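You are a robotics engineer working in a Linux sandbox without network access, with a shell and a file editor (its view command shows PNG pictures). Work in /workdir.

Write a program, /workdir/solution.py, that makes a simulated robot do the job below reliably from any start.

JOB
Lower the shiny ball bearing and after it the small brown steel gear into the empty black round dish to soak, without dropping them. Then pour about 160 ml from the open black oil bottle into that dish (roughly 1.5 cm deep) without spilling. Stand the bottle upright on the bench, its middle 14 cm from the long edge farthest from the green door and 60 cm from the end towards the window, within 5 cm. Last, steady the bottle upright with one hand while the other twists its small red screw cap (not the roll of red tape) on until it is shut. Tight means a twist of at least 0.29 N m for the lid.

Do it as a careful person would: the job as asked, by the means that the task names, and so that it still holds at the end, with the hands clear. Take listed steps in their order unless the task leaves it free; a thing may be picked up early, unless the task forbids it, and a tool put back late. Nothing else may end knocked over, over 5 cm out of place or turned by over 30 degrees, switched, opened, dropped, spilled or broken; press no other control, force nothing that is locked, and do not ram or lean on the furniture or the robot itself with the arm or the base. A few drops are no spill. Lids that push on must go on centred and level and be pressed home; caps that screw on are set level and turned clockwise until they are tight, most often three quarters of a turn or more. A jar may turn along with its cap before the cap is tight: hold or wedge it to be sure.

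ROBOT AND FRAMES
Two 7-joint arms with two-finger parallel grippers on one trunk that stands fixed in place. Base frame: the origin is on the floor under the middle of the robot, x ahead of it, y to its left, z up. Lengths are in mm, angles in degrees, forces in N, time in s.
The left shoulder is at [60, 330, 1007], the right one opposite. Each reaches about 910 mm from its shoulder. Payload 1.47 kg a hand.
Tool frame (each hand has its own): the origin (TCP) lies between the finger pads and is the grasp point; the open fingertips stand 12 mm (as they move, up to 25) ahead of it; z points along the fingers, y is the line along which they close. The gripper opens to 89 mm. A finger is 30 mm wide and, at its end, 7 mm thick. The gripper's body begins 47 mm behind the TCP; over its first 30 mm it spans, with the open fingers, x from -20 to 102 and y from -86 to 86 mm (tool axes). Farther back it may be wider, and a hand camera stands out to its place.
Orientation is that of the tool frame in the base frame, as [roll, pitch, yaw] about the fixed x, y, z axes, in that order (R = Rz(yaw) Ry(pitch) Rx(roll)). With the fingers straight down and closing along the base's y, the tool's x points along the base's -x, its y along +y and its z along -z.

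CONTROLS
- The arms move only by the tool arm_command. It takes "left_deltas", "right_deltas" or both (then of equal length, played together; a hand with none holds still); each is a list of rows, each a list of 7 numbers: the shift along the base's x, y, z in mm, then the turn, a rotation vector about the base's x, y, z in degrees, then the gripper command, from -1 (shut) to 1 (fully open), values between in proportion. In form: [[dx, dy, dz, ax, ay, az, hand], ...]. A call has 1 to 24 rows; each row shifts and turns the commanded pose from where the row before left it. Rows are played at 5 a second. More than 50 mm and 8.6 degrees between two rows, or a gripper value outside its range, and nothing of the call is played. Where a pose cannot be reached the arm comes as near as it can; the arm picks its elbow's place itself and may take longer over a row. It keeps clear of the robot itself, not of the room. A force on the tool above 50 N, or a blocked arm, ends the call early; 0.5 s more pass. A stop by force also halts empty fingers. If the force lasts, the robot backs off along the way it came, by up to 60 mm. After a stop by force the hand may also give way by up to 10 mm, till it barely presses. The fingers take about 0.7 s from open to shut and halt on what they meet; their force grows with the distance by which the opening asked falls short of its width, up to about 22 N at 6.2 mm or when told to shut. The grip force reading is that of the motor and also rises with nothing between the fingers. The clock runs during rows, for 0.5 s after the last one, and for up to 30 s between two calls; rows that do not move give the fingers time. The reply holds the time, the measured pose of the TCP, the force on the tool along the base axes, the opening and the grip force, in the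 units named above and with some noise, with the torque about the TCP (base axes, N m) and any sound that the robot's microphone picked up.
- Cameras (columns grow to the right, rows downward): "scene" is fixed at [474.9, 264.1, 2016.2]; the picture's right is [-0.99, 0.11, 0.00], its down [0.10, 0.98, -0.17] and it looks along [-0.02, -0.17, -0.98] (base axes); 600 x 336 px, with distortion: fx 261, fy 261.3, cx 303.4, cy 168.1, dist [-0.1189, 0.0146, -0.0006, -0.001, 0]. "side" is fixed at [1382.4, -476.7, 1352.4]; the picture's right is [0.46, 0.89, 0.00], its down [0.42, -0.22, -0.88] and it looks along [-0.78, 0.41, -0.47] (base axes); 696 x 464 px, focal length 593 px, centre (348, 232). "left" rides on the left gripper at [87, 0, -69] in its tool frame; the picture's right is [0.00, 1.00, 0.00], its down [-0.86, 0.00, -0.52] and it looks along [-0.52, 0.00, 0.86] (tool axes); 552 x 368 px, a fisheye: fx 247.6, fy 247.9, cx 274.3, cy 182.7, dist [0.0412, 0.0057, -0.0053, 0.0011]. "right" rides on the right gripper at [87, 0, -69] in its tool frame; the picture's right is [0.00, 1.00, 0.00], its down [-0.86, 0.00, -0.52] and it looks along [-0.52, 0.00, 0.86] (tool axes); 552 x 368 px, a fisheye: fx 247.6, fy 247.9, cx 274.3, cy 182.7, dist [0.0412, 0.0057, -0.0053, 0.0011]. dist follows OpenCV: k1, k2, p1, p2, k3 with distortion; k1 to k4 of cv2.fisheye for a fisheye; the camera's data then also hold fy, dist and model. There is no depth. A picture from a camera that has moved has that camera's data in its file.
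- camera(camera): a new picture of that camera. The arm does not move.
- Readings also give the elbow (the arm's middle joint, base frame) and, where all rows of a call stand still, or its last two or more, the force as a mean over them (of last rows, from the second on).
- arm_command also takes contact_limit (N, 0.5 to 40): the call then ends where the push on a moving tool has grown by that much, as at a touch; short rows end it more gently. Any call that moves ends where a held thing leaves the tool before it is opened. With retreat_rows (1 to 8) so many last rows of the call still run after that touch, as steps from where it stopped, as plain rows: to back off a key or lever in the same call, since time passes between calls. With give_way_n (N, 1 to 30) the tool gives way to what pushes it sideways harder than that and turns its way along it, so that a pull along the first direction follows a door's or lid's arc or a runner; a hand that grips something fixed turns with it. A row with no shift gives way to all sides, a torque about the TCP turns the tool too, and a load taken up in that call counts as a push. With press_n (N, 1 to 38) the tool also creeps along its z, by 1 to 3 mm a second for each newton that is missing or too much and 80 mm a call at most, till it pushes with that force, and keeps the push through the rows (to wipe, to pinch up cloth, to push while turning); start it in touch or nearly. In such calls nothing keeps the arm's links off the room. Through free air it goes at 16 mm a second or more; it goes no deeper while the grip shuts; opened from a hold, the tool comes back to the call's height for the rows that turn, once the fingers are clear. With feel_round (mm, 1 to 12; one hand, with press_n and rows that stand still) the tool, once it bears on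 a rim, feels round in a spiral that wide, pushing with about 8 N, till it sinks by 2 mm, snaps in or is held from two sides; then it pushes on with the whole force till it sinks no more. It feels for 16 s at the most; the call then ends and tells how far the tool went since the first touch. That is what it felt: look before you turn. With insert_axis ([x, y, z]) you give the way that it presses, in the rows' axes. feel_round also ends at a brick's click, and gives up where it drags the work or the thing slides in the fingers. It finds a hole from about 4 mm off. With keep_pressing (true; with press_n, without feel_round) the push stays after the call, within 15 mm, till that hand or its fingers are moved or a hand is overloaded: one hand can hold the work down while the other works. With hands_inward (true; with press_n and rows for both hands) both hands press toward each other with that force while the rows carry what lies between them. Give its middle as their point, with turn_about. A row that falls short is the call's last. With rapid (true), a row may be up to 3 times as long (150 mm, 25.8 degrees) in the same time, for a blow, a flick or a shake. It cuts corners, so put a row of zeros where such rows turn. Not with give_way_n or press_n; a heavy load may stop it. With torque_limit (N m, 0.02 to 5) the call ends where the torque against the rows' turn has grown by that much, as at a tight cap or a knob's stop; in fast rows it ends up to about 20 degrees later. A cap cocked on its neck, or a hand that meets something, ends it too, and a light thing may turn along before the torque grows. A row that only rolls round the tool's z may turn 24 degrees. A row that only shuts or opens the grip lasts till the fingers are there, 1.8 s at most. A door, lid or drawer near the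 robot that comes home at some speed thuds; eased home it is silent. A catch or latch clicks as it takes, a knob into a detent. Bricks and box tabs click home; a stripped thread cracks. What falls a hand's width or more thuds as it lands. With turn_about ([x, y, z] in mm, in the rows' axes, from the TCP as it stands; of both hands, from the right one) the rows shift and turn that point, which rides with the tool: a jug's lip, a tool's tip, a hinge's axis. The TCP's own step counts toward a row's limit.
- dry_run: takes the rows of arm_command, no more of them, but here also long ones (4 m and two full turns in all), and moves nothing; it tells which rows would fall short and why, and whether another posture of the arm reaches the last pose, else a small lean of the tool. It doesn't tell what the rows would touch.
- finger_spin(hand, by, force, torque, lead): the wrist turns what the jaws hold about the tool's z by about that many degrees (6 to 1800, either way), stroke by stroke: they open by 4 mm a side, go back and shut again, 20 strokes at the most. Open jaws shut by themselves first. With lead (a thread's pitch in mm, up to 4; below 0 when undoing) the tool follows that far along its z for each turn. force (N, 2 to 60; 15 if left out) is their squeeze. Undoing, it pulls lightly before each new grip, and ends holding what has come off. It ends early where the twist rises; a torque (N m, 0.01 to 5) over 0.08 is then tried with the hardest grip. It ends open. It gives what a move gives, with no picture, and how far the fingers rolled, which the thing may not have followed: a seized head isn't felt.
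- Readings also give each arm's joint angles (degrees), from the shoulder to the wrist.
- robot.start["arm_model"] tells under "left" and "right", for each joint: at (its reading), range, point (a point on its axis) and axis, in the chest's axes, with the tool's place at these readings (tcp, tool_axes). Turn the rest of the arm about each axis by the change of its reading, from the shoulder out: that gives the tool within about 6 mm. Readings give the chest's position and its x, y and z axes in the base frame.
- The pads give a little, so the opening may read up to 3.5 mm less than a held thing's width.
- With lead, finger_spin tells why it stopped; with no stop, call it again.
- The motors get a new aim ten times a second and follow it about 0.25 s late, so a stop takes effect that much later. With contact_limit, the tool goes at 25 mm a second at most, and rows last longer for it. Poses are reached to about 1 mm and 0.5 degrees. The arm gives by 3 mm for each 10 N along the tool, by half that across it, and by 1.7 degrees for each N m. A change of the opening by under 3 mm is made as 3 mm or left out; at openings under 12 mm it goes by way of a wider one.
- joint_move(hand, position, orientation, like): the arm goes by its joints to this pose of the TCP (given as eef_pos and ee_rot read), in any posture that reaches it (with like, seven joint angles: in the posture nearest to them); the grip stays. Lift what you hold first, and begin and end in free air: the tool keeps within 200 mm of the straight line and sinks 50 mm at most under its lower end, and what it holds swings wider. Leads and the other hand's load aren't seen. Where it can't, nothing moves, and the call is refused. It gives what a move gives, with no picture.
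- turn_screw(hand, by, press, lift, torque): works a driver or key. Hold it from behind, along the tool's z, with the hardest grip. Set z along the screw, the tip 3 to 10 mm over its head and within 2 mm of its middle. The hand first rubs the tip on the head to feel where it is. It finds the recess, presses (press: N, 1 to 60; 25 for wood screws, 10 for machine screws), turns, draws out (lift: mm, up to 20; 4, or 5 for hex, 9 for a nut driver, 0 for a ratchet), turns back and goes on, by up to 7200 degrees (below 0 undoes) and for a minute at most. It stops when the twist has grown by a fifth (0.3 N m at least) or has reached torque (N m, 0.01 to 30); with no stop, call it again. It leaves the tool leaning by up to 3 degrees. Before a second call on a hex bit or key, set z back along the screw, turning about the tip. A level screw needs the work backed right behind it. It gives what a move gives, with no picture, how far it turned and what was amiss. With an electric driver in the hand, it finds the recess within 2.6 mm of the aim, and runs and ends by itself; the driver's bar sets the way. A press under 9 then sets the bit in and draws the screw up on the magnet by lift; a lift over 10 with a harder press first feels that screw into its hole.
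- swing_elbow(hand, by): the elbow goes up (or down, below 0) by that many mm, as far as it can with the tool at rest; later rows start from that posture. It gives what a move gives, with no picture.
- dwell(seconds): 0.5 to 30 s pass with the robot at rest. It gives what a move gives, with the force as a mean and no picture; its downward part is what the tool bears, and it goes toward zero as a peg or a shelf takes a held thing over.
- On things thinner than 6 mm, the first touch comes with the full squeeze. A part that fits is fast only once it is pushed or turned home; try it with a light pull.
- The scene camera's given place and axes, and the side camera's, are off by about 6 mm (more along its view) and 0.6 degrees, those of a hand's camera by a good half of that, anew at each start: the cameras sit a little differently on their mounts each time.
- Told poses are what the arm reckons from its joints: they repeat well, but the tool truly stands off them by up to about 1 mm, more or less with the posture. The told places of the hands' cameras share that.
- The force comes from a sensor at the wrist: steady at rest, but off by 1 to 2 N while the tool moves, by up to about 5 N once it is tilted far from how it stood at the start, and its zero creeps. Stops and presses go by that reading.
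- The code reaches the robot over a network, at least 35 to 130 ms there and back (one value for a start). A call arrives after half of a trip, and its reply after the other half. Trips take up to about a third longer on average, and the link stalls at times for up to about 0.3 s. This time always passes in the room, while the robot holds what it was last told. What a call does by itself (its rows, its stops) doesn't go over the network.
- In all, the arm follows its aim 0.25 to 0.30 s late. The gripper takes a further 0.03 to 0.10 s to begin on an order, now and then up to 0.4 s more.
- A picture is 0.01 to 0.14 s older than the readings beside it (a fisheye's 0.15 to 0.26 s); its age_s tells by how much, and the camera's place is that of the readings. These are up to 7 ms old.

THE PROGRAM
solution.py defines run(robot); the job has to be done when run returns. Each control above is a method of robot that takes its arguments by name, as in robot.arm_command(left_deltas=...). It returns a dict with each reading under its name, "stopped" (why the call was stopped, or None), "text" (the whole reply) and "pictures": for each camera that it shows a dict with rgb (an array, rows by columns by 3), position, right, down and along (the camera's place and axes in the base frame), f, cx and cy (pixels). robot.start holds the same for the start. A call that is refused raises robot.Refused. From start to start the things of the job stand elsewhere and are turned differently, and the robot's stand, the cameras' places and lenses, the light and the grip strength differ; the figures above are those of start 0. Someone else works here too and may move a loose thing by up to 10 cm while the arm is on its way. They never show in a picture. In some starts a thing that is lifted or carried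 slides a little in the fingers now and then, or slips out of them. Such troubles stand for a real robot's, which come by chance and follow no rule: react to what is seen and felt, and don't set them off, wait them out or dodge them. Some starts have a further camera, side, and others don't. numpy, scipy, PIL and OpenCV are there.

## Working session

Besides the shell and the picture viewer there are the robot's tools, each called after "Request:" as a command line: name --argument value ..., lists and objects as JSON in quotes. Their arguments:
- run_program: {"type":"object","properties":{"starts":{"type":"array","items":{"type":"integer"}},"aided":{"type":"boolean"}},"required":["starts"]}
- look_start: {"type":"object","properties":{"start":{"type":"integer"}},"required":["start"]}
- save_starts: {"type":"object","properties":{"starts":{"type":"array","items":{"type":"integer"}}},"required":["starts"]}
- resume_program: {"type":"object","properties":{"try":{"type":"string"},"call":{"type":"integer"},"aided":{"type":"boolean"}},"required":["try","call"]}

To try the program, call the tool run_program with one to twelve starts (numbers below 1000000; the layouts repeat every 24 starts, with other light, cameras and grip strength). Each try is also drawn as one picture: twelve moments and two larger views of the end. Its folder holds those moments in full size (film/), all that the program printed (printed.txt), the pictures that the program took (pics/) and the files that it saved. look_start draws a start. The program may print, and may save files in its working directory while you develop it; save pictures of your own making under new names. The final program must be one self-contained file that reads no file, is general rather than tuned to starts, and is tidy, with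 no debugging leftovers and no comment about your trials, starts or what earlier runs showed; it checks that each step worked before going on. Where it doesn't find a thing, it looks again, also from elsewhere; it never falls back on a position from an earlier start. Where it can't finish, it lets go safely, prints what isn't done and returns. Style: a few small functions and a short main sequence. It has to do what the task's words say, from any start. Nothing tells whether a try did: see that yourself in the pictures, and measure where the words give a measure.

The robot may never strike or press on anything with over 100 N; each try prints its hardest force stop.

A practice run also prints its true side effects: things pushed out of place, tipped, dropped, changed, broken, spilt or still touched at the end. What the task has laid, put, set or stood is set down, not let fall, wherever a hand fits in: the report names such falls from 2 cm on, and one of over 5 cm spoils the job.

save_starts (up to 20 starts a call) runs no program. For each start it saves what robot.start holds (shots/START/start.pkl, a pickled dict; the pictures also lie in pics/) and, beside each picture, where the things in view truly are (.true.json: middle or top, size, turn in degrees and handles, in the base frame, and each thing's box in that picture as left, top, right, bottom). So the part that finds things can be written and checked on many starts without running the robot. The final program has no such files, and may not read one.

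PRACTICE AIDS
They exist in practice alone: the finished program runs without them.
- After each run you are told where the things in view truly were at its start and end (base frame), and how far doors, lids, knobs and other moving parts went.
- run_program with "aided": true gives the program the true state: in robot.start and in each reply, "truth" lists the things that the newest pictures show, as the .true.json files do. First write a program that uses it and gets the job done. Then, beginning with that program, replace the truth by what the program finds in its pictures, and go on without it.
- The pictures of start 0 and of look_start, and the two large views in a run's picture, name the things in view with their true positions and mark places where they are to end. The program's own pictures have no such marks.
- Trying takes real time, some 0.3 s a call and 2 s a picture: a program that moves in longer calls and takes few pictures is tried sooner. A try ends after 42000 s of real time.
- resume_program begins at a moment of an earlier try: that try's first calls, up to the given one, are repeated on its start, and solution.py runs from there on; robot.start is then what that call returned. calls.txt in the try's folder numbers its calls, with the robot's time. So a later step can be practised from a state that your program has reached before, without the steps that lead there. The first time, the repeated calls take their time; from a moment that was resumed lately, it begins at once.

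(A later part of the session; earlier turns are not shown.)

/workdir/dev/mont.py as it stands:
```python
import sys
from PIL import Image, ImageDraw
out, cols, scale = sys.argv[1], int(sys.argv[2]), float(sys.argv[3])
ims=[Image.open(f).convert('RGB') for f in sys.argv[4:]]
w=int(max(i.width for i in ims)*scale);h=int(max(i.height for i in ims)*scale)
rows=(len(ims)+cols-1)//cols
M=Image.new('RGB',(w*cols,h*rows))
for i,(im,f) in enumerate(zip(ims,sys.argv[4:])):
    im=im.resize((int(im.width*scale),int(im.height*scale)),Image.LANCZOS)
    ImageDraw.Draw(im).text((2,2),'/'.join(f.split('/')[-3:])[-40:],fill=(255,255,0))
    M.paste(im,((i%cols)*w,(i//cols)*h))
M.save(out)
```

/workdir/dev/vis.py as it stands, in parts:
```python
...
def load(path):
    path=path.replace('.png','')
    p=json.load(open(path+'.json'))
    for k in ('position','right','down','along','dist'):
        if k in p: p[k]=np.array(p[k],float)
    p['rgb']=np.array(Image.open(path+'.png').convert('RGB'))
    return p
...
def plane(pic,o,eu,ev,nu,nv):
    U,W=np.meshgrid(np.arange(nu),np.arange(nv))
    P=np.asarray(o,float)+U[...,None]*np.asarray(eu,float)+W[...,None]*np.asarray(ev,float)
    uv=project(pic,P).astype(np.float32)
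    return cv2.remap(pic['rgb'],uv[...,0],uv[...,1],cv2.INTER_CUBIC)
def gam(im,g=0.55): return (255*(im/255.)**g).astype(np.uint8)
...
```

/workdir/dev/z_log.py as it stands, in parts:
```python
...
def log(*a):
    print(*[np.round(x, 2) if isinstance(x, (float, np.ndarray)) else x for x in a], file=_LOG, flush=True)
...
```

Request:
run_program --starts '[24,25,26,27,28,29,30,31,32,33,37,46]' --aided true

```text
start 24: the program ran to its end; ended at 478 s after 381 calls; force stops 0; side effects: oil/cap is still touched; picture: runs/010_start24/film.png
truly, at the start (base frame, mm): new ball bearing middle [505.0, -246.0, 755.0], turned -34.0 degrees; black parts dish middle [785.0, -95.0, 773.0], turned 90.0 degrees; steel gear middle [612.0, -182.0, 756.0], turned 148.0 degrees; oil bottle middle [568.0, 215.0, 861.0], turned 136.0 degrees; bare back strip top [580.0, 100.0, 750.0], turned 90.0 degrees; lid middle [550.0, -150.0, 761.0], turned 90.0 degrees
truly, at the end (base frame, mm): new ball bearing middle [805.0, -89.0, 759.0], turned -27.0 degrees; black parts dish middle [785.0, -95.0, 773.0], turned 90.0 degrees; steel gear middle [767.0, -101.0, 760.0], turned 151.0 degrees; oil bottle middle [589.0, -1.0, 861.0], turned -180.0 degrees; bare back strip top [580.0, 100.0, 750.0], turned 90.0 degrees; lid middle [558.0, -472.0, 1061.0], turned 56.0 degrees; tester dial middle [874.0, 535.0, 788.0], turned to 0.0 degrees (shut 0.0, open 110.0); yellow tester middle [860.0, 535.0, 766.0], turned 90.0 degrees; cooler motor shaft middle [893.0, 358.0, 810.0], turned to -0.0 degrees (shut 0.0, open 360.0); red test probe middle [830.0, 598.0, 756.0], turned -180.0 degrees
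truly, parts that move: tester dial turns from 0 (shut) to 110 (open) degrees: 0 at the start, 0 to 0 on the way, 0 at the end; cooler motor shaft turns from 0 (shut) to 360 (open) degrees: -0 at the start, -0 to -0 on the way, -0 at the end
not done: the bottle could not be steadied

start 25: the program ran to its end; ended at 137 s after 104 calls; force stops 0; side effects: none; picture: runs/010_start25/film.png
truly, at the start (base frame, mm): new ball bearing middle [760.0, -168.0, 755.0], turned 108.0 degrees; black parts dish middle [883.0, -101.0, 773.0], turned 12.0 degrees; steel gear middle [748.0, -247.0, 756.0], turned -146.0 degrees; oil bottle middle [725.0, 293.0, 861.0], turned -68.0 degrees; bare back strip top [680.0, 150.0, 750.0], turned 90.0 degrees
truly, at the end (base frame, mm): new ball bearing middle [644.0, 5.0, 755.0], turned 126.0 degrees; black parts dish middle [882.0, -50.0, 773.0], turned 12.0 degrees; steel gear middle [748.0, -247.0, 756.0], turned -146.0 degrees; oil bottle middle [725.0, 293.0, 861.0], turned -68.0 degrees; bare back strip top [680.0, 150.0, 750.0], turned 90.0 degrees; lid middle [650.0, -100.0, 761.0], turned 90.0 degrees; wooden packing stick middle [1012.0, 153.0, 756.0], turned -157.0 degrees; grey cable middle [1030.0, 117.0, 754.0]; teal wire middle [964.0, 268.0, 813.0]; green screwdriver middle [970.0, 205.0, 760.0], turned -180.0 degrees
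truly, parts that move: cooler motor shaft turns from 0 (shut) to 360 (open) degrees: -0 at the start, -0 to -0 on the way, -0 at the end; tester dial turns from 0 (shut) to 110 (open) degrees: 0 at the start, 0 to 0 on the way, 0 at the end
not done: the dish or the bearing is out of reach

start 26: the program ran to its end; ended at 337 s after 222 calls; force stops 0; side effects: none; picture: runs/010_start26/film.png
truly, at the start (base frame, mm): new ball bearing middle [695.0, 114.0, 755.0], turned 92.0 degrees; black parts dish middle [819.0, -201.0, 773.0], turned 101.0 degrees; steel gear middle [661.0, -294.0, 756.0], turned -74.0 degrees; oil bottle middle [637.0, 334.0, 861.0], turned -37.0 degrees; bare back strip top [630.0, 100.0, 750.0], turned 90.0 degrees
truly, at the end (base frame, mm): new ball bearing middle [841.0, -197.0, 759.0], turned 67.0 degrees; black parts dish middle [819.0, -201.0, 773.0], turned 101.0 degrees; steel gear middle [801.0, -204.0, 760.0], turned -67.0 degrees; oil bottle middle [643.0, -2.0, 861.0], turned -2.0 degrees; bare back strip top [630.0, 100.0, 750.0], turned 90.0 degrees
truly, parts that move: cooler motor shaft turns from 0 (shut) to 360 (open) degrees: -0 at the start, -0 to -0 on the way, -0 at the end; tester dial turns from 0 (shut) to 110 (open) degrees: 0 at the start, 0 to 0 on the way, 0 at the end
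done

start 27: the program ran to its end; ended at 394 s after 277 calls; force stops 0; side effects: none; picture: runs/010_start27/film.png
truly, at the start (base frame, mm): new ball bearing middle [572.0, -245.0, 755.0], turned 172.0 degrees; black parts dish middle [846.0, -194.0, 773.0], turned 7.0 degrees; steel gear middle [520.0, -94.0, 756.0], turned -15.0 degrees; oil bottle middle [700.0, 265.0, 861.0], turned -152.0 degrees; bare back strip top [630.0, 100.0, 750.0], turned 90.0 degrees; lid middle [600.0, -150.0, 761.0], turned 90.0 degrees
truly, at the end (base frame, mm): new ball bearing middle [869.0, -190.0, 759.0], turned 173.0 degrees; black parts dish middle [846.0, -194.0, 773.0], turned 7.0 degrees; steel gear middle [830.0, -197.0, 760.0], turned -34.0 degrees; oil bottle middle [641.0, 0.0, 861.0], turned 178.0 degrees; bare back strip top [630.0, 100.0, 750.0], turned 90.0 degrees
truly, parts that move: cooler motor shaft turns from 0 (shut) to 360 (open) degrees: -0 at the start, -0 to -0 on the way, -0 at the end; tester dial turns from 0 (shut) to 110 (open) degrees: 0 at the start, 0 to 0 on the way, 0 at the end
done

start 28: the program ran to its end; ended at 362 s after 235 calls; force stops 0; side effects: none; picture: runs/010_start28/film.png
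truly, at the start (base frame, mm): new ball bearing middle [736.0, -257.0, 755.0], turned -86.0 degrees; black parts dish middle [858.0, -131.0, 773.0], turned -113.0 degrees; steel gear middle [672.0, -299.0, 756.0], turned -162.0 degrees; oil bottle middle [646.0, -51.0, 861.0], turned 114.0 degrees; bare back strip top [630.0, 50.0, 750.0], turned 90.0 degrees
truly, at the end (base frame, mm): new ball bearing middle [878.0, -125.0, 759.0], turned -78.0 degrees; black parts dish middle [858.0, -131.0, 773.0], turned -113.0 degrees; steel gear middle [840.0, -135.0, 760.0], turned -152.0 degrees; oil bottle middle [641.0, -51.0, 861.0], turned 178.0 degrees; bare back strip top [630.0, 50.0, 750.0], turned 90.0 degrees; lid middle [641.0, -51.0, 966.0], turned -128.0 degrees
truly, parts that move: tester dial turns from 0 (shut) to 110 (open) degrees: 0 at the start, 0 to 0 on the way, 0 at the end; cooler motor shaft turns from 0 (shut) to 360 (open) degrees: -0 at the start, -0 to -0 on the way, -0 at the end
done

start 29: the program ran to its end; ended at 340 s after 220 calls; force stops 0; side effects: none; picture: runs/010_start29/film.png
truly, at the start (base frame, mm): new ball bearing middle [632.0, 79.0, 755.0], turned -177.0 degrees; black parts dish middle [851.0, -58.0, 773.0], turned -57.0 degrees; steel gear middle [657.0, -201.0, 756.0], turned 93.0 degrees; oil bottle middle [713.0, 371.0, 861.0], turned 122.0 degrees; bare back strip top [630.0, 150.0, 750.0], turned 90.0 degrees
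truly, at the end (base frame, mm): new ball bearing middle [873.0, -51.0, 759.0], turned 167.0 degrees; black parts dish middle [851.0, -58.0, 773.0], turned -57.0 degrees; steel gear middle [835.0, -64.0, 760.0], turned 98.0 degrees; oil bottle middle [643.0, 50.0, 861.0], turned -2.0 degrees; bare back strip top [630.0, 150.0, 750.0], turned 90.0 degrees; lid middle [643.0, 50.0, 966.0], turned -130.0 degrees
truly, parts that move: cooler motor shaft turns from 0 (shut) to 360 (open) degrees: -0 at the start, -0 to -0 on the way, -0 at the end; tester dial turns from 0 (shut) to 110 (open) degrees: 0 at the start, 0 to 0 on the way, 0 at the end
done

start 30: the program ran to its end; ended at 410 s after 325 calls; force stops 0; side effects: oil/cap is still touched; picture: runs/010_start30/film.png
truly, at the start (base frame, mm): new ball bearing middle [547.0, 3.0, 755.0], turned -23.0 degrees; black parts dish middle [744.0, -140.0, 773.0], turned -165.0 degrees; steel gear middle [580.0, -260.0, 756.0], turned -67.0 degrees; oil bottle middle [606.0, 239.0, 861.0], turned -94.0 degrees; bare back strip top [580.0, 100.0, 750.0], turned 90.0 degrees; lid middle [550.0, -150.0, 761.0], turned 90.0 degrees
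truly, at the end (base frame, mm): new ball bearing middle [765.0, -135.0, 759.0], turned -41.0 degrees; black parts dish middle [744.0, -140.0, 773.0], turned -165.0 degrees; steel gear middle [726.0, -145.0, 760.0], turned -60.0 degrees; oil bottle middle [590.0, 1.0, 861.0], turned 180.0 degrees; bare back strip top [580.0, 100.0, 750.0], turned 90.0 degrees; lid middle [560.0, -473.0, 1060.0], turned 56.0 degrees; tester dial middle [874.0, 535.0, 788.0], turned to 0.0 degrees (shut 0.0, open 110.0); yellow tester middle [860.0, 535.0, 766.0], turned 90.0 degrees; cooler motor shaft middle [893.0, 357.0, 810.0], turned to -0.0 degrees (shut 0.0, open 360.0); red test probe middle [830.0, 598.0, 756.0], turned 180.0 degrees
truly, parts that move: tester dial turns from 0 (shut) to 110 (open) degrees: 0 at the start, 0 to 0 on the way, 0 at the end; cooler motor shaft turns from 0 (shut) to 360 (open) degrees: -0 at the start, -0 to -0 on the way, -0 at the end
not done: the bottle could not be steadied

start 31: the program ran to its end; ended at 390 s after 275 calls; force stops 0; side effects: none; picture: runs/010_start31/film.png
truly, at the start (base frame, mm): new ball bearing middle [584.0, -4.0, 755.0], turned 146.0 degrees; black parts dish middle [861.0, -48.0, 773.0], turned 179.0 degrees; steel gear middle [614.0, -311.0, 756.0], turned 56.0 degrees; oil bottle middle [656.0, 311.0, 861.0], turned 79.0 degrees; bare back strip top [630.0, 100.0, 750.0], turned 90.0 degrees
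truly, at the end (base frame, mm): new ball bearing middle [883.0, -41.0, 759.0], turned 133.0 degrees; black parts dish middle [861.0, -48.0, 773.0], turned 179.0 degrees; steel gear middle [845.0, -53.0, 760.0], turned 73.0 degrees; oil bottle middle [642.0, -1.0, 861.0], turned -2.0 degrees; bare back strip top [630.0, 100.0, 750.0], turned 90.0 degrees
truly, parts that move: cooler motor shaft turns from 0 (shut) to 360 (open) degrees: -0 at the start, -0 to -0 on the way, -0 at the end; tester dial turns from 0 (shut) to 110 (open) degrees: 0 at the start, 0 to 0 on the way, 0 at the end
done

start 32: the program ran to its end; ended at 456 s after 342 calls; force stops 0; side effects: oil/cap is still touched; picture: runs/010_start32/film.png
truly, at the start (base frame, mm): new ball bearing middle [649.0, -391.0, 755.0], turned 155.0 degrees; black parts dish middle [792.0, -173.0, 773.0], turned -15.0 degrees; steel gear middle [599.0, -25.0, 756.0], turned 3.0 degrees; oil bottle middle [490.0, 24.0, 861.0], turned -96.0 degrees; bare back strip top [580.0, 50.0, 750.0], turned 90.0 degrees; lid middle [550.0, -200.0, 761.0], turned 90.0 degrees
truly, at the end (base frame, mm): new ball bearing middle [813.0, -168.0, 759.0], turned 175.0 degrees; black parts dish middle [792.0, -173.0, 773.0], turned -15.0 degrees; steel gear middle [774.0, -176.0, 760.0], turned -14.0 degrees; oil bottle middle [589.0, -49.0, 861.0], turned -178.0 degrees; bare back strip top [580.0, 50.0, 750.0], turned 90.0 degrees; lid middle [560.0, -471.0, 1061.0], turned 61.0 degrees; tester dial middle [874.0, 485.0, 788.0], turned to 0.0 degrees (shut 0.0, open 110.0); yellow tester middle [860.0, 485.0, 766.0], turned 90.0 degrees; red test probe middle [830.0, 548.0,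 756.0], turned -180.0 degrees; black test probe middle [830.0, 572.0, 756.0], turned -180.0 degrees
truly, parts that move: tester dial turns from 0 (shut) to 110 (open) degrees: 0 at the start, 0 to 0 on the way, 0 at the end; cooler motor shaft turns from 0 (shut) to 360 (open) degrees: -0 at the start, -0 to -0 on the way, -0 at the end
not done: the bottle could not be steadied

start 33: the program ran to its end; ended at 346 s after 221 calls; force stops 0; side effects: none; picture: runs/010_start33/film.png
truly, at the start (base frame, mm): new ball bearing middle [680.0, -176.0, 755.0], turned 87.0 degrees; black parts dish middle [837.0, -193.0, 773.0], turned -127.0 degrees; steel gear middle [528.0, -178.0, 756.0], turned 26.0 degrees; oil bottle middle [678.0, 86.0, 861.0], turned 119.0 degrees; bare back strip top [630.0, 50.0, 750.0], turned 90.0 degrees
truly, at the end (base frame, mm): new ball bearing middle [859.0, -190.0, 759.0], turned 84.0 degrees; black parts dish middle [837.0, -193.0, 773.0], turned -127.0 degrees; steel gear middle [820.0, -195.0, 760.0], turned 18.0 degrees; oil bottle middle [641.0, -52.0, 861.0], turned -3.0 degrees; bare back strip top [630.0, 50.0, 750.0], turned 90.0 degrees; lid middle [641.0, -52.0, 966.0], turned -129.0 degrees
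truly, parts that move: tester dial turns from 0 (shut) to 110 (open) degrees: 0 at the start, 0 to 0 on the way, 0 at the end; cooler motor shaft turns from 0 (shut) to 360 (open) degrees: -0 at the start, -0 to -0 on the way, -0 at the end
done

start 37: the program ran to its end; ended at 347 s after 221 calls; force stops 0; side effects: none; picture: runs/010_start37/film.png
truly, at the start (base frame, mm): new ball bearing middle [735.0, -9.0, 755.0], turned -135.0 degrees; black parts dish middle [839.0, -147.0, 773.0], turned -176.0 degrees; steel gear middle [580.0, -285.0, 756.0], turned 89.0 degrees; oil bottle middle [720.0, 143.0, 861.0], turned 170.0 degrees; bare back strip top [630.0, 100.0, 750.0], turned 90.0 degrees
truly, at the end (base frame, mm): new ball bearing middle [861.0, -141.0, 759.0], turned -149.0 degrees; black parts dish middle [839.0, -147.0, 773.0], turned -176.0 degrees; steel gear middle [822.0, -152.0, 760.0], turned 97.0 degrees; oil bottle middle [640.0, 1.0, 861.0], turned 177.0 degrees; bare back strip top [630.0, 100.0, 750.0], turned 90.0 degrees
truly, parts that move: cooler motor shaft turns from 0 (shut) to 360 (open) degrees: -0 at the start, -0 to -0 on the way, -0 at the end; tester dial turns from 0 (shut) to 110 (open) degrees: 0 at the start, 0 to 0 on the way, 0 at the end
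done

start 46: the program ran to its end; ended at 365 s after 236 calls; force stops 0; side effects: none; picture: runs/010_start46/film.png
truly, at the start (base frame, mm): new ball bearing middle [585.0, 46.0, 755.0], turned -81.0 degrees; black parts dish middle [850.0, 50.0, 773.0], turned 90.0 degrees; steel gear middle [791.0, -208.0, 756.0], turned -122.0 degrees; oil bottle middle [608.0, 369.0, 861.0], turned -39.0 degrees; bare back strip top [680.0, 150.0, 750.0], turned 90.0 degrees; lid middle [650.0, -100.0, 761.0], turned 90.0 degrees
truly, at the end (base frame, mm): new ball bearing middle [865.0, 45.0, 759.0], turned -71.0 degrees; black parts dish middle [843.0, 52.0, 773.0], turned 91.0 degrees; steel gear middle [826.0, 47.0, 760.0], turned -107.0 degrees; oil bottle middle [692.0, 51.0, 861.0], turned -1.0 degrees; bare back strip top [680.0, 150.0, 750.0], turned 90.0 degrees
truly, parts that move: tester dial turns from 0 (shut) to 110 (open) degrees: 0 at the start, 0 to 0 on the way, 0 at the end; cooler motor shaft turns from 0 (shut) to 360 (open) degrees: -0 at the start, -0 to -0 on the way, -0 at the end
done
```

```bash
cd /workdir; for s in 24 25 26 27 28 29 30 31 32 33 37 46; do echo "== $s $(grep -h 'WEIGHT' runs/010_start$s/log.txt) $(grep -h SEAT runs/010_start$s/log.txt) TW $(grep -h TWIST runs/010_start$s/log.txt | awk '{printf "%d%s ", $2, ($3=="None"?"":"*")}') $(grep -ho 'first touch: [^]]*]' runs/010_start$s/log.txt)"; done; echo; grep -h "^W " runs/010_start26/log.txt; echo; grep -v "camera" runs/010_start30/log.txt | grep "steady_bottle/body_grasp" | head -6 | cut -c1-330; echo;  grep -h "TILT" runs/010_start24/log.txt runs/010_start27/log.txt runs/010_start31/log.txt
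```

```text
== 24 WEIGHT 2.74 0.71 2.03  TW  
== 25   TW  
== 26 WEIGHT 2.89 2.98 -0.09 SEAT short 6.59 TW 71 72 71 44* 2* 2*  
== 27 WEIGHT 2.77 0.66 2.11 SEAT short 5.31 TW 72 72 71 45* 2* 2*  
== 28 WEIGHT 2.34 2.48 -0.14 SEAT short 5.1 TW 71 71 72 44* 2* 1*  
== 29 WEIGHT 3.07 3.04 0.03 SEAT short 5.02 TW 71 71 71 44* 2* 2*  
== 30 WEIGHT 2.51 2.64 -0.13  TW  
== 31 WEIGHT 2.55 0.59 1.96 SEAT short 5.49 TW 72 72 71 44* 2* 2*  
== 32 WEIGHT 2.52 2.17 0.35  TW  
== 33 WEIGHT 2.7 2.56 0.14 SEAT short 5.7 TW 71 71 71 45* 2* 2*  
== 37 WEIGHT 2.73 2.53 0.2 SEAT short 20.7 TW 71 71 72 44* 3* 1*  first touch: [-1.5, 3.2, -15.2]
== 46 WEIGHT 2.67 3.03 -0.36 SEAT short 6.5 TW 71 71 71 43* 4* 1*  

W [610.3  91.5 869.5] [-0.7  -2.99  0.06]
W [610.1  91.3 861.4] [-0.68 -3.04  0.16]
W [610.1  91.2 861.3] [-0.66 -3.04  0.15]
W [610.1  91.2 861.3] [-0.68 -3.08  3.04]
W [610.1  91.2 861.3] [-0.69 -3.1   3.04]
W [610.4  91.6 870.6] [-0.82 -3.01  0.05]
W [611.2  92.6 861.9] [-0.69 -3.1  -0.07]
W [611.2  92.6 861.9] [-0.68 -3.12 -0.04]
W [611.2  92.6 861.8] [-0.82 -3.08  2.94]
W [611.2  92.6 861.9] [-0.84 -3.1   2.94]

162 rt584 t235 l steady_bottle/body_grasp/grip p 559.9 470.0 1080.3 F -0.3 0.0 -0.1 M -0.01 -0.04 0.01 w 88.8 q -6 4 -10 95 1 76 -1
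163 rt591 t237 l steady_bottle/body_grasp/jump p 475.9 0.1 1059.7 F -1.1 3.3 -2.8 M -0.14 -0.44 -0.47 w 88.8 q -37 -60 74 143 -23 0 84
164 rt597 t240 l cap_bottle/steady_bottle/body_grasp p 476.1 0.7 863.2 F -1.3 3.4 -3.2 M -0.15 -0.49 -0.48 w 88.8 q -48 -84 103 144 -9 -12 103
167 rt604 t242 l cap_bottle/steady_bottle/body_grasp p 488.4 0.3 859.8 F -1.2 3.1 -3.1 M -0.16 -0.48 -0.44 w 88.8 q -50 -85 103 143 -9 -13 103 left hand out of reach, approached as far as the arm can: row 2 (row 2: the arm would meet the robot's body; short by 8.0 mm and 0.0 degrees)
170 rt610 t243 l cap_bottle/steady_bottle/body_grasp p 489.6 -0.3 859.6 F -0.8 3.3 -3.0 M -0.15 -0.45 -0.47 w 88.8 q -51 -85 103 143 -9 -13 102 left hand out of reach, approached as far as the arm can: row 1 (row 1: the arm would meet the robot's body; short by 4.0 mm and 0.0 degrees)
172 rt617 t246 l steady_bottle/body_grasp/let_go p 458.4 0.8 867.8 F -1.2 3.4 -3.0 M -0.15 -0.47 -0.49 w 88.8 q -44 -82 102 147 -8 -10 102 left hand out of reach, approached as far as the arm can: row 4 (row 4: the arm would meet the robot's body; short by 11.0 mm and 0.0 degrees)

TILT 60 -2.85 181.8 [-0.23 -1.02 -2.85]
TILT 70 -3.08 184.4 [-0.07 -0.82 -3.08]
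TILT 78 -3.31 186.5 [-0.19 -0.93 -3.31]
TILT 84 -3.43 188.7 [-0.41 -0.79 -3.43]
TILT 88 -3.39 190.6 [-0.54 -0.84 -3.39]
TILT 91 [(-3.42, 193.6), (-3.42, 194.7), (-3.41, 195.7), (-3.41, 196.8)] [-0.35 -0.69 -3.41]
TILT 94 [(-3.28, 198.7), (-3.19, 199.7), (-3.14, 200.8), (-3.08, 201.8)] [-0.36 -1.   -3.08]
TILT 97 [(-3.05, 203.9), (-2.86, 204.9), (-2.72, 206.0), (-2.62, 207.0)] [-0.7  -0.79 -2.62]
TILT 100 [(-2.15, 210.0), (-2.01, 211.0), (-1.95, 212.1), (-1.88, 213.2)] [-0.51 -1.07 -1.88]
TILT 103 [(-1.58, 215.2), (-1.52, 216.2), (-1.46, 217.3), (-1.42, 218.3)] [-0.42 -0.93 -1.42]
TILT 107 [(-1.7, 220.2), (-1.63, 221.2), (-1.61, 222.3), (-1.6, 223.3)] [-0.41 -0.94 -1.6 ]
TILT 112 [(-1.39, 226.5), (-1.38, 227.6), (-1.35, 228.6), (-1.36, 229.7)] [-0.66 -1.03 -1.36]
TILT 118 [(-1.49, 231.7), (-1.48, 232.8), (-1.47, 233.8), (-1.46, 234.9)] [-0.52 -1.23 -1.46]
TILT 60 -2.33 180.4 [-2.32  1.94 -2.33]
TILT 70 -2.54 182.8 [-2.09  1.9  -2.54]
TILT 78 -2.5 184.8 [-2.35  1.9  -2.5 ]
TILT 84 -2.32 186.9 [-2.01  1.99 -2.32]
TILT 88 -2.48 188.8 [-2.3   1.98 -2.48]
TILT 91 [(-2.33, 191.7), (-2.48, 192.8), (-2.49, 193.8), (-2.47, 194.9)] [-2.32  1.97 -2.47]
TILT 94 [(-2.63, 196.8), (-2.52, 197.8), (-2.5, 198.8), (-2.42, 199.9)] [-2.5   1.98 -2.42]
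TILT 97 [(-2.1, 201.9), (-1.93, 202.9), (-1.83, 204.0), (-1.75, 205.0)] [-2.6   1.96 -1.75]
TILT 100 [(-1.65, 208.0), (-1.53, 209.0), (-1.45, 210.1), (-1.38, 211.1)] [-2.37  1.84 -1.38]
TILT 103 [(-1.21, 213.0), (-1.1, 214.0), (-1.04, 215.1), (-1.02, 216.1)] [-2.44  1.87 -1.02]
TILT 107 [(-0.87, 218.0), (-0.83, 219.0), (-0.78, 220.1), (-0.75, 221.1)] [-2.47  1.9  -0.75]
TILT 112 [(-0.75, 224.3), (-0.73, 225.3), (-0.7, 226.4), (-0.65, 227.4)] [-2.29  2.09 -0.65]
TILT 118 [(-0.61, 229.5), (-0.6, 230.5), (-0.59, 231.6), (-0.6, 232.7)] [-2.65  2.45 -0.6 ]
TILT 60 -2.21 178.4 [ 0.09 -1.29 -2.21]
TILT 70 -2.36 180.7 [ 0.14 -1.29 -2.36]
TILT 78 -2.24 183.6 [ 0.19 -1.36 -2.24]
TILT 84 -2.23 185.7 [ 0.05 -1.25 -2.23]
TILT 88 -2.49 187.6 [ 0.2  -1.23 -2.49]
TILT 91 [(-2.47, 190.6), (-2.46, 191.7), (-2.45, 192.8), (-2.44, 193.9)] [ 0.1  -1.29 -2.44]
TILT 94 [(-2.29, 195.7), (-2.18, 196.8), (-2.11, 198.0), (-2.05, 199.1)] [ 0.16 -1.3  -2.05]
TILT 97 [(-1.85, 201.0), (-1.74, 202.1), (-1.65, 203.2), (-1.58, 204.3)] [ 0.09 -1.25 -1.58]
TILT 100 [(-1.46, 207.4), (-1.31, 208.4), (-1.21, 209.5), (-1.15, 210.6)] [-0.02 -1.22 -1.15]
TILT 103 [(-0.84, 213.3), (-0.75, 214.4), (-0.7, 215.4), (-0.67, 216.5)] [ 0.23 -1.1  -0.67]
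TILT 107 [(-0.63, 218.6), (-0.6, 219.7), (-0.56, 220.8), (-0.55, 221.9)] [ 0.19 -1.16 -0.55]
TILT 112 [(-0.47, 225.1), (-0.43, 226.2), (-0.39, 227.3), (-0.36, 228.4)] [ 0.19 -1.25 -0.36]
TILT 118 [(-0.47, 230.5), (-0.46, 231.5), (-0.46, 232.6), (-0.44, 233.7)] [ 0.19 -1.2  -0.44]
```

```bash
cd /workdir; grep -h camera runs/010_start25/log.txt | sed -n 13,19p | cut -c1-250;  grep -h -v camera runs/010_start25/log.txt | sed -n 19,32p | sed -e 's/ F .* w/ w/' | cut -c1-150; echo; grep -h "camera" runs/010_start46/log.txt | grep -o "^[0-9]* camera [a-z]* [a-z_/]*\|'s dish', \[[^]]*\]" | paste -sd' ' | cut -c1-2200
```

```text
45 camera right pick/calibrate/look [('earing', [760.0, -168.0, 755.0], 108.0, 0), ('s dish', [883.0, -101.0, 773.0], 12.0, 0), ('l gear', [748.0, -247.0, 756.0], -146.0, 0), ('bottle', [725.0, 293.0, 861.0], -68.0, 0), ('lid', [650.0, -100.0, 761.0]
48 camera right pick/spot/look [('earing', [760.0, -168.0, 755.0], 108.0, 0), ('s dish', [882.0, -50.0, 773.0], 12.0, 0), ('l gear', [748.0, -247.0, 756.0], -146.0, 0), ('bottle', [725.0, 293.0, 861.0], -68.0, 0), ('lid', [650.0, -100.0, 761.0], 90.0
55 camera right carry_to_dish/spot_dish/look [('earing', [905.0, -95.0, 816.0], 111.0, 1), ('s dish', [882.0, -50.0, 773.0], 12.0, 0), ('l gear', [748.0, -247.0, 756.0], -146.0, 0), ('bottle', [725.0, 293.0, 861.0], -68.0, 0), ('lid', [650.0, -100.0,
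66 camera left lower_part/survey/look [('earing', [761.0, -168.0, 755.0], 108.0, 0), ('s dish', [882.0, -50.0, 773.0], 12.0, 0), ('l gear', [748.0, -247.0, 756.0], -146.0, 0), ('bottle', [725.0, 293.0, 861.0], -68.0, 0)]
69 camera left lower_part/survey/look [('earing', [761.0, -168.0, 755.0], 108.0, 0), ('s dish', [882.0, -50.0, 773.0], 12.0, 0), ('l gear', [748.0, -247.0, 756.0], -146.0, 0), ('bottle', [725.0, 293.0, 861.0], -68.0, 0), ('t tube', [1005.0, 432.0, 75
72 camera left lower_part/survey/look [('earing', [761.0, -168.0, 755.0], 108.0, 0), ('s dish', [882.0, -50.0, 773.0], 12.0, 0), ('l gear', [748.0, -247.0, 756.0], -146.0, 0), ('bottle', [725.0, 293.0, 861.0], -68.0, 0), ('lid', [650.0, -100.0, 761.0
75 camera left lower_part/survey/look [('earing', [761.0, -168.0, 755.0], 108.0, 0), ('s dish', [882.0, -50.0, 773.0], 12.0, 0), ('l gear', [748.0, -247.0, 756.0], -146.0, 0), ('bottle', [725.0, 293.0, 861.0], -68.0, 0), ('lid', [650.0, -100.0, 761.0
43 rt147 t53 r pick/calibrate/travel p 709.3 -180.0 890.7 w 54.0 q -9 32 26 96 -22 36 -41
46 rt160 t58 r lower_part/pick/travel p 752.0 -169.9 829.7 w 54.0 q 17 42 -8 107 -17 -17 18
49 rt167 t61 r lower_part/pick p 751.6 -169.3 794.6 w 54.0 q 18 47 -9 105 -15 -21 18
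50 rt171 t63 r lower_part/pick/touch p 752.0 -170.0 779.5 w 54.0 q 18 49 -10 104 -14 -22 18
51 rt174 t64 r lower_part/pick/grip p 752.0 -170.6 779.4 w 31.5 q 18 49 -9 104 -15 -22 18
52 rt180 t66 r lower_part/pick p 752.0 -170.0 839.7 w 31.5 q 15 40 -6 107 -17 -16 18
53 rt190 t68 r lower_part/carry_to_dish p 896.0 -97.3 840.3 w 31.5 q 12 73 7 46 -15 13 9
56 rt204 t73 r lower_part/carry_to_dish/put_back p 752.3 -171.3 795.1 w 31.5 q 17 47 -9 105 -18 -20 21
57 rt212 t75 r carry_to_dish/put_back/touch p 752.3 -170.1 779.8 was asked; the commanded pose now lies on the row's line, as far along as the tool go
58 rt214 t76 r put_back/let_go/grip p 752.3 -170.2 779.7 w 56.6 q 18 49 -10 104 -17 -21 21
59 rt217 t77 r carry_to_dish/put_back/let_go p 737.4 -173.5 792.9 w 56.6 q 19 45 -11 109 -17 -22 20
60 rt219 t79 r carry_to_dish/put_back/let_go p 737.5 -173.0 848.3 w 56.6 q 17 37 -8 111 -19 -16 20
61 rt221 t80 l survey/park/jump p 560.2 470.1 1079.7 w 88.9 q -12 4 -4 95 0 76 -1
62 rt225 t82 r lower_part/survey/park p 737.6 -173.4 1060.2 w 56.6 q -3 16 16 105 -13 13 10

5 camera left survey/look 's dish', [850.0, 50.0, 773.0] 8 camera left survey/look 's dish', [850.0, 50.0, 773.0] 11 camera left survey/look 's dish', [850.0, 50.0, 773.0] 14 camera left survey/look 's dish', [850.0, 50.0, 773.0] 18 camera right survey/look 's dish', [850.0, 50.0, 773.0] 21 camera right survey/look 's dish', [850.0, 50.0, 773.0] 24 camera right survey/look 's dish', [850.0, 50.0, 773.0] 27 camera right survey/look 's dish', [850.0, 50.0, 773.0] 33 camera left pick/calibrate/look 's dish', [850.0, 50.0, 773.0] 36 camera left pick/calibrate/look 's dish', [850.0, 50.0, 773.0] 39 camera left pick/calibrate/look 's dish', [850.0, 50.0, 773.0] 42 camera left pick/calibrate/look 's dish', [850.0, 50.0, 773.0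] 45 camera left pick/calibrate/look 's dish', [850.0, 50.0, 773.0] 48 camera left pick/spot/look 's dish', [850.0, 50.0, 773.0] 55 camera left carry_to_dish/spot_dish/look 's dish', [850.0, 50.0, 773.0] 60 camera left carry_to_dish/spot/look 's dish', [850.0, 50.0, 773.0] 65 camera left carry_to_dish/spot/look 's dish', [850.0, 50.0, 773.0] 71 camera right pick/calibrate/look 's dish', [850.0, 50.0, 773.0] 74 camera right pick/calibrate/look 's dish', [850.0, 50.0, 773.0] 77 camera right pick/calibrate/look 's dish', [850.0, 50.0, 773.0] 80 camera right pick/calibrate/look 's dish', [850.0, 50.0, 773.0] 83 camera right pick/calibrate/look 's dish', [850.0, 50.0, 773.0] 86 camera right pick/spot/look 's dish', [850.0, 50.0, 773.0] 93 camera right carry_to_dish/spot_dish/look 's dish', [850.0, 50.0, 773.0] 98 camera right carry_to_dish/spot/look 's dish', [849.0, 50.0, 773.0] 103 camera right carry_to_dish/spot/look 's dish', [843.0, 52.0, 773.0] 109 camera left shift_bottle/spot/look 's dish', [843.0, 52.0, 773.0] 119 camera left shift_bottle/spot/look 's dish', [843.0, 52.0, 773.0] 125 camera right body_grasp/spot/look 's dish', [843.0, 52.0, 773.0] 128 camera right body_grasp/spot/look 's dish', [843.0, 52.0, 773.0] 145 camera left watch_dish/spot/look 's dish', [843.0, 52.0, 773.0] 171 camera right pick/spot/look 's dish', [843.0, 52.0, 773.0] 182 camera left body_grasp/spot/look 's dish', [843.0, 52.0, 773.0] 185 camera left body_grasp/spot/loo
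```

```bash
cd /workdir; python - <<'EOF'
import re,glob,numpy as np
np.set_printoptions(precision=2,suppress=True,linewidth=170)
D=[]
for f in sorted(glob.glob('runs/010_*/log.txt')):
    W=[[float(x) for x in re.findall(r'-?\d+\.?\d*',l)] for l in open(f) if l.startswith('W ')]
    for i in range(0,len(W),5):
        w=np.array(W[i:i+5]); d=np.diff(w[:,3:],axis=0); D.append(d)
        print(f[9:16], d[0], d[1], d[2], d[3], 'dpos', w[3,:3]-w[2,:3])
D=np.array(D); print(np.sqrt((D**2).mean(0)))
EOF
grep -h "dish" runs/007_start1/printed.txt | grep -o "'black parts dish', 'centre': [^]]*" | uniq; grep -h "dish" runs/004_start10/printed.txt | grep -o "'black parts dish', 'centre': [^]]*" | uniq
```

```text
start24 [-0.1   0.05  0.26] [ 0.01  0.01 -0.02] [ 0.08 -0.02  2.74] [ 0.02  0.   -0.02] dpos [ 0.3  0.4 -0.1]
start24 [ 0.24  0.09 -0.01] [-0.01  0.    0.01] [0.02 0.02 0.71] [ 0.03  0.   -0.02] dpos [0. 0. 0.]
start26 [ 0.02 -0.05  0.1 ] [ 0.02  0.   -0.01] [-0.02 -0.04  2.89] [-0.01 -0.02  0.  ] dpos [0. 0. 0.]
start26 [ 0.13 -0.09 -0.12] [ 0.01 -0.02  0.03] [-0.14  0.04  2.98] [-0.02 -0.02  0.  ] dpos [ 0.   0.  -0.1]
start27 [ 0.14 -0.22  0.13] [ 0.    0.   -0.01] [0.04 0.02 2.77] [ 0.02  0.01 -0.03] dpos [0. 0. 0.]
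start27 [0.02 0.14 0.18] [0.01 0.   0.  ] [0.   0.01 0.66] [ 0.   -0.03  0.01] dpos [0. 0. 0.]
start28 [-0.06  0.07  0.38] [ 0.    0.   -0.01] [0.01 0.09 2.34] [ 0.   -0.01 -0.01] dpos [-0.1  0.   0. ]
start28 [0.02 0.06 0.27] [ 0.04 -0.03 -0.01] [-0.03  0.02  2.48] [0. 0. 0.] dpos [0.  0.4 0.5]
start29 [ 0.06 -0.3   0.36] [-0.05  0.1   0.  ] [-0.05  0.01  3.07] [0.02 0.01 0.  ] dpos [0.1 0.1 0.5]
start29 [-0.04  0.04  0.24] [0.   0.   0.02] [0.11 0.08 3.04] [ 0.01 -0.03  0.  ] dpos [0. 0. 0.]
start30 [-0.27 -0.04  0.1 ] [-0.01  0.   -0.05] [ 0.21 -0.18  2.51] [-0.03  0.02  0.01] dpos [0. 0. 0.]
start30 [-0.06 -0.05  0.4 ] [0.   0.01 0.  ] [-0.09 -0.15  2.64] [0.   0.01 0.  ] dpos [0. 0. 0.]
start31 [-0.32 -0.08  0.19] [ 0.01 -0.01  0.  ] [0.09 0.09 2.55] [ 0.   -0.01  0.  ] dpos [-0.1 -0.2  0. ]
start31 [-0.07 -0.18  0.15] [ 0.04 -0.01  0.  ] [-0.18  0.13  0.59] [-0.01 -0.01  0.  ] dpos [0. 0. 0.]
start32 [-0.06  0.04  0.05] [0.01 0.01 0.01] [ 0.21 -0.11  2.52] [ 0.   -0.02  0.01] dpos [0. 0. 0.]
start32 [0.09 0.19 0.3 ] [0.01 0.01 0.05] [ 0.01 -0.14  2.17] [ 0.01 -0.02  0.  ] dpos [0.1 0.1 0.5]
start33 [-0.29  0.09  0.24] [-0.01  0.02  0.05] [0.27 0.   2.7 ] [0.01 0.   0.01] dpos [0. 0. 0.]
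start33 [0.   0.1  0.47] [-0.05  0.   -0.02] [ 0.   -0.13  2.56] [-0.01 -0.02 -0.02] dpos [ 0.9 -0.3  0.6]
start37 [ 0.07 -0.33  0.17] [-0.01 -0.01  0.  ] [-0.1   0.22  2.73] [-0.01  0.01 -0.01] dpos [-0.1  0.   0. ]
start37 [ 0.08 -0.14  0.09] [ 0.01  0.01 -0.01] [-0.05  0.01  2.53] [-0.01  0.    0.01] dpos [-0.1  0.  -0.1]
start46 [ 0.15 -0.06  0.02] [ 0.   -0.05 -0.01] [0.   0.42 2.67] [-0.03  0.    0.03] dpos [-0.1  0.1 -0.1]
start46 [ 0.19  0.06 -0.1 ] [ 0.01 -0.01  0.  ] [-0.13  0.16  3.03] [-0.04 -0.03 -0.01] dpos [-0.1  0.1  0. ]
[[0.15 0.14 0.23]
 [0.02 0.03 0.02]
 [0.11 0.13 2.51]
 [0.02 0.02 0.01]]
'black parts dish', 'centre': [878.0, -190.0, 773.0
'black parts dish', 'centre': [877.0, -192.0, 773.0
'black parts dish', 'centre': [877.0, -195.0, 773.0
'black parts dish', 'centre': [799.0, -110.0, 773.0
'black parts dish', 'centre': [816.0, -77.0, 773.0
```

```bash
cd /workdir; cat > dev/data.py <<'EOF'
import pickle, glob, numpy as np, sys
sys.path.insert(0,'/workdir/dev')
from vis import load
from scipy.spatial.transform import Rotation
np.set_printoptions(precision=1,suppress=True,linewidth=170)
N=dict(bearing='new ball bearing', gear='steel gear', cap='lid', dish='black parts dish', bottle='oil bottle', strip='bare back strip')
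def shots(run):
    S=pickle.load(open(run+'/shots.pkl','rb'))
    files=sorted(f for f in glob.glob(run+'/pics/*.png') if '/000_' not in f)
    assert len(files)>=len(S),(len(files),len(S))
    for s,f in zip(S,files):
        s['file']=f; s['T']={k:t for k,v in N.items() for t in s['truth'] if t['name']==v}; s['tag']='/'.join(s['stack'])
    return S
EOF
python - <<'EOF'
import sys; sys.path.insert(0,'dev')
from data import *
for run in sorted(glob.glob('runs/010_*')):
    out=[]
    for s in shots(run):
        R=Rotation.from_euler('xyz',s['rot'],degrees=True).as_matrix()
        k='cap' if 'seat_cap' in s['tag'] else None
        if k and k in s['T']: out.append(f"{R.T@(np.array(s['T'][k]['centre'])-s['pos'])}t{s['T'][k]['tilt']}")
        if 'spot_dish' in s['tag']:
            for k in ('bearing','gear'):
                if k in s['T'] and s['T'][k]['centre'][2]>780: out.append(f"{k[0]}{R.T@(np.array(s['T'][k]['centre'])-s['pos'])}t{s['T'][k]['tilt']}")
    print(run[9:], *out[:3], *out[4:6])
    print('    ', [l.split()[8] for l in open(run+'/log.txt') if ('set_down/touch' in l or 'take_bottle/body_grasp/grip' in l or 'shift_bottle/touch' in l)][:8], [s['T']['bottle']['tilt'] for s in shots(run) if 'watch' in s['tag'] and 'bottle' in s['T']])
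EOF
```

```text
start24 b[-7.4 -0.1 23.1]t0 g[-1.4 -0.3 21.3]t1
     ['978.0', '977.9', '1079.9', '858.3', '858.0', '857.2'] [50]
start25 b[-12.2   0.   23.1]t1
     [] []
start26 b[-9.   0.4 22.6]t0 g[-0.7 -0.1 21.6]t0 [-2.7  0.7 19.5]t0 [-2.5  0.2 19.4]t0 [-2.2 -0.1 19.1]t0
     ['979.0', '979.2', '1079.8', '857.7', '858.7', '859.1'] [50]
start27 b[-9.7  0.  24.2]t0 g[-7.  -0.2 22.3]t0 [-2.3  0.4 18.2]t0 [-2.1 -0.3 18.8]t0 [-1.9  0.5 17.8]t0
     ['978.7', '978.4', '1080.3', '858.6', '859.0', '859.0'] [50]
start28 b[-12.   -0.7  23.5]t1 g[-8.5 -0.4 21.6]t0 [ 0.  -0.4 18.4]t0 [-1.  -0.7 18.2]t1 [-0.6 -0.4 18.1]t0
     ['981.2', '981.2', '979.0', '978.0', '1080.2', '858.5', '858.9', '858.6'] [49]
start29 b[-11.5  -0.1  22.8]t0 g[-10.1   0.   20.8]t0 [-1.2  0.2 17.7]t0 [-2.1 -0.3 18.2]t0 [-1.2  0.5 17.7]t0
     ['978.3', '978.6', '1080.0', '857.5', '857.7', '857.9'] [50]
start30 b[-4.   0.2 23.4]t1 g[-1.9  0.7 21.7]t0
     ['978.1', '978.5', '1080.0', '858.5', '858.6', '859.1'] [50]
start31 b[-11.4  -0.1  22.2]t1 g[-10.1  -0.   21.4]t0 [-1.9 -0.1 18.3]t0 [-2.7  0.4 18.2]t0 [-2.7  0.4 17.7]t0
     ['979.1', '978.9', '1080.0', '858.6', '858.9', '859.2'] [50]
start32 b[-5.4 -0.  23.8]t1 g[-2.3 -0.8 21.8]t0
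     ['979.2', '979.1', '979.2', '979.2', '1079.7', '858.0', '858.1', '857.6'] [50]
start33 b[-9.6  0.4 23. ]t1 g[-3.   0.5 20.2]t0 [-1.4  0.1 18.5]t0 [-2.  -0.1 19.2]t0 [-2.1  0.1 18.3]t0
     ['979.7', '978.6', '1080.3', '857.8', '856.8', '856.0'] [50]
start37 b[-10.7   0.4  23.6]t1 g[-6.9 -0.2 21.8]t0 [-2.8 -0.2 18. ]t0 [-3.   0.4 18.3]t0 [-2.8  0.3 17.8]t1
     ['980.1', '980.0', '1080.1', '858.4', '858.2', '858.0'] [50]
start46 b[-12.1   0.5  22.3]t0 g[-11.5   0.2  20.2]t1 [-2.4  0.3 19.4]t0 [-2.1  0.4 19.6]t0 [-2.7 -0.3 19.9]t0
     ['979.0', '978.8', '1080.6', '857.8', '856.1', '856.7'] [50]
```

```bash
cd /workdir; python - <<'EOF'
import sys,os; sys.path.insert(0,'dev')
from data import *
S=shots('runs/010_start27')
fs=[s['file'] for s in S[:8]]+[s['file'] for s in S if 'body_grasp' in s['tag']][:2]+[s['file'] for s in S if 'watch' in s['tag']][:1]+[s['file'] for s in S if 'shift_bottle' in s['tag']][:1]
os.system('python dev/mont.py pics/m1.png 3 0.85 '+' '.join(fs))
EOF
```

```text
(no output)
```

View /workdir/pics/m1.png

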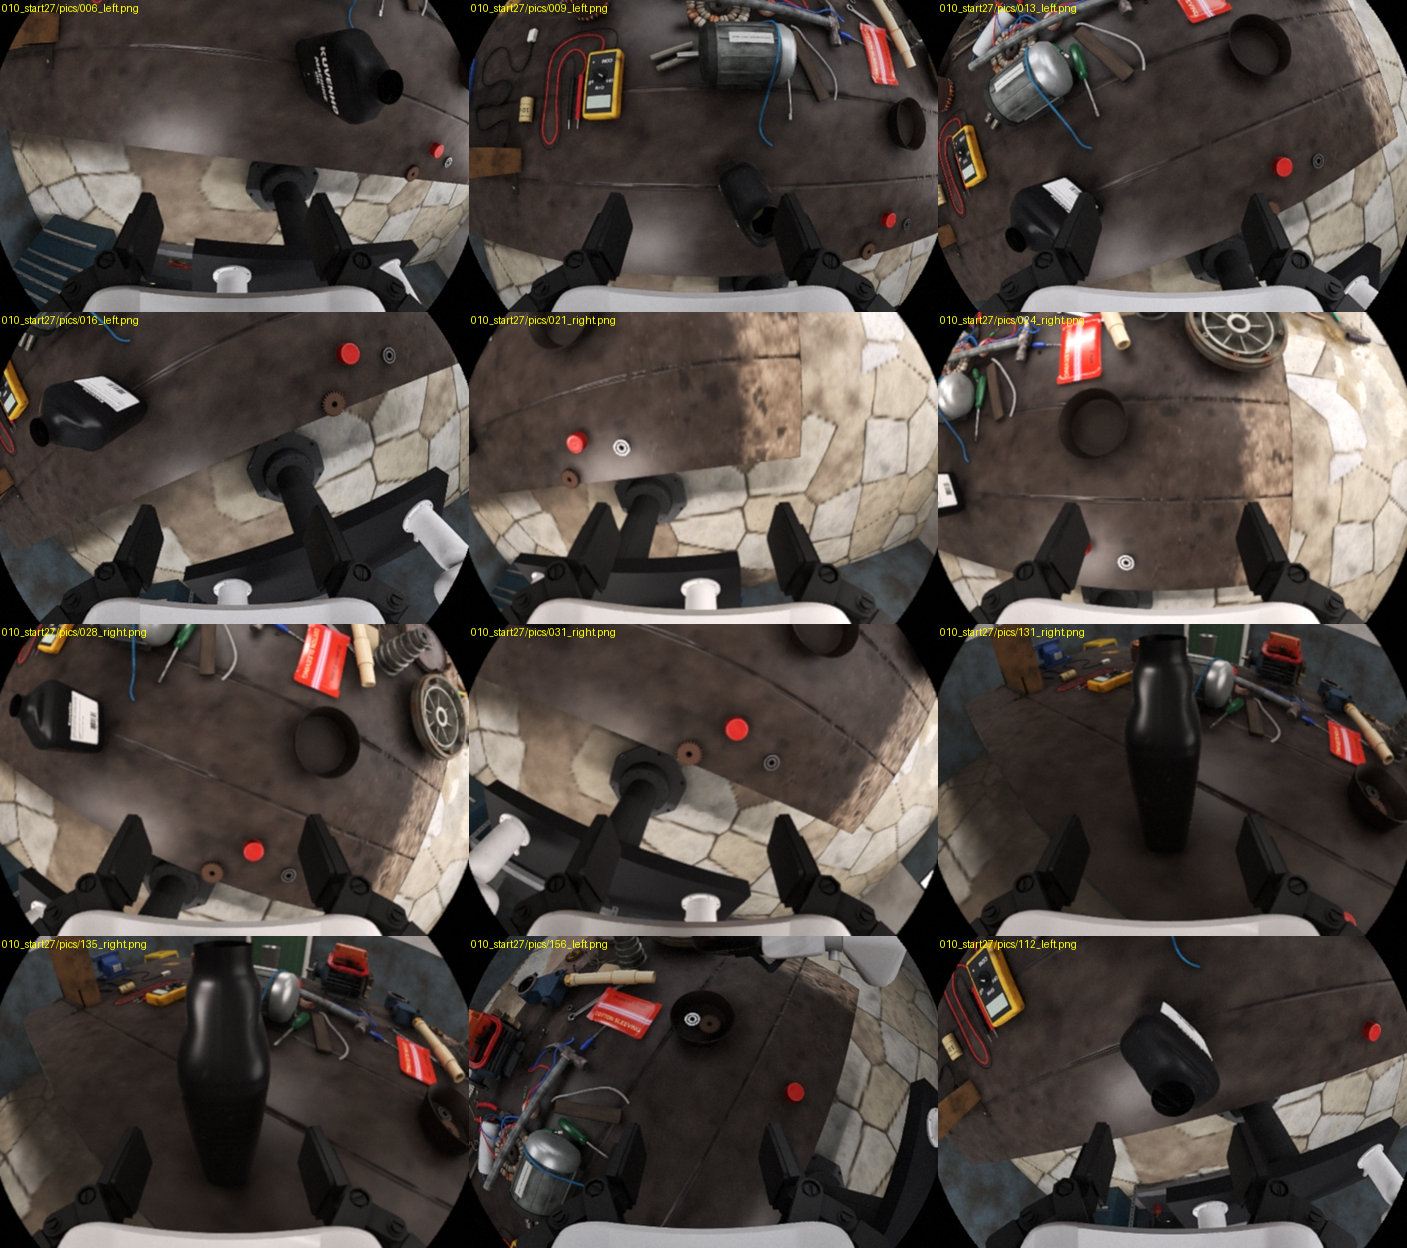

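```bash
cd /workdir; python - <<'EOF'
import sys,os; sys.path.insert(0,'dev')
from data import *
from vis import *
rng=np.random.default_rng(0)
ALL=[s for r in sorted(glob.glob('runs/010_*')) for s in shots(r)]
rows=[]
for k,tags,half in (('bearing',['survey'],32),('bearing',['calib','pick/spot'],32),('bearing',['carry_to'],32),('gear',['survey'],32),('gear',['pick/spot','carry_to_dish/spot/'],32),('cap',['survey','pick/spot'],32),('dish',['survey'],95),('dish',['carry_to'],95),('dish',['carry_to','watch'],95),('bottle',['shift_bottle/spot'],40),('bottle',['seat_cap/spot'],40)):
    C=[s for s in ALL if k in s['T'] and any(t in s['tag'] for t in tags) and (k=='bottle' or s['T'][k]['centre'][2]<780)]
    row=[]
    for i in rng.permutation(len(C)):
        s=C[i]; p=load(s['file']); t=s['T'][k]; c=np.array([*t['centre'][:2],t['foot_top_z'][1]])
        d=c-p['position']
        if np.hypot(*d[:2])>-1.0*d[2] and k!='dish': continue
        e=2*half/110
        row.append(gam(plane(p,c+(half,half,0),(0,-e,0),(-e,0,0),110,110),0.6))
        if len(row)==13: break
    while len(row)<13: row.append(np.zeros((110,110,3),np.uint8))
    rows.append(np.hstack(row))
Image.fromarray(np.vstack(rows)).save('pics/m2.png')
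EOF
```

```text
(no output)
```

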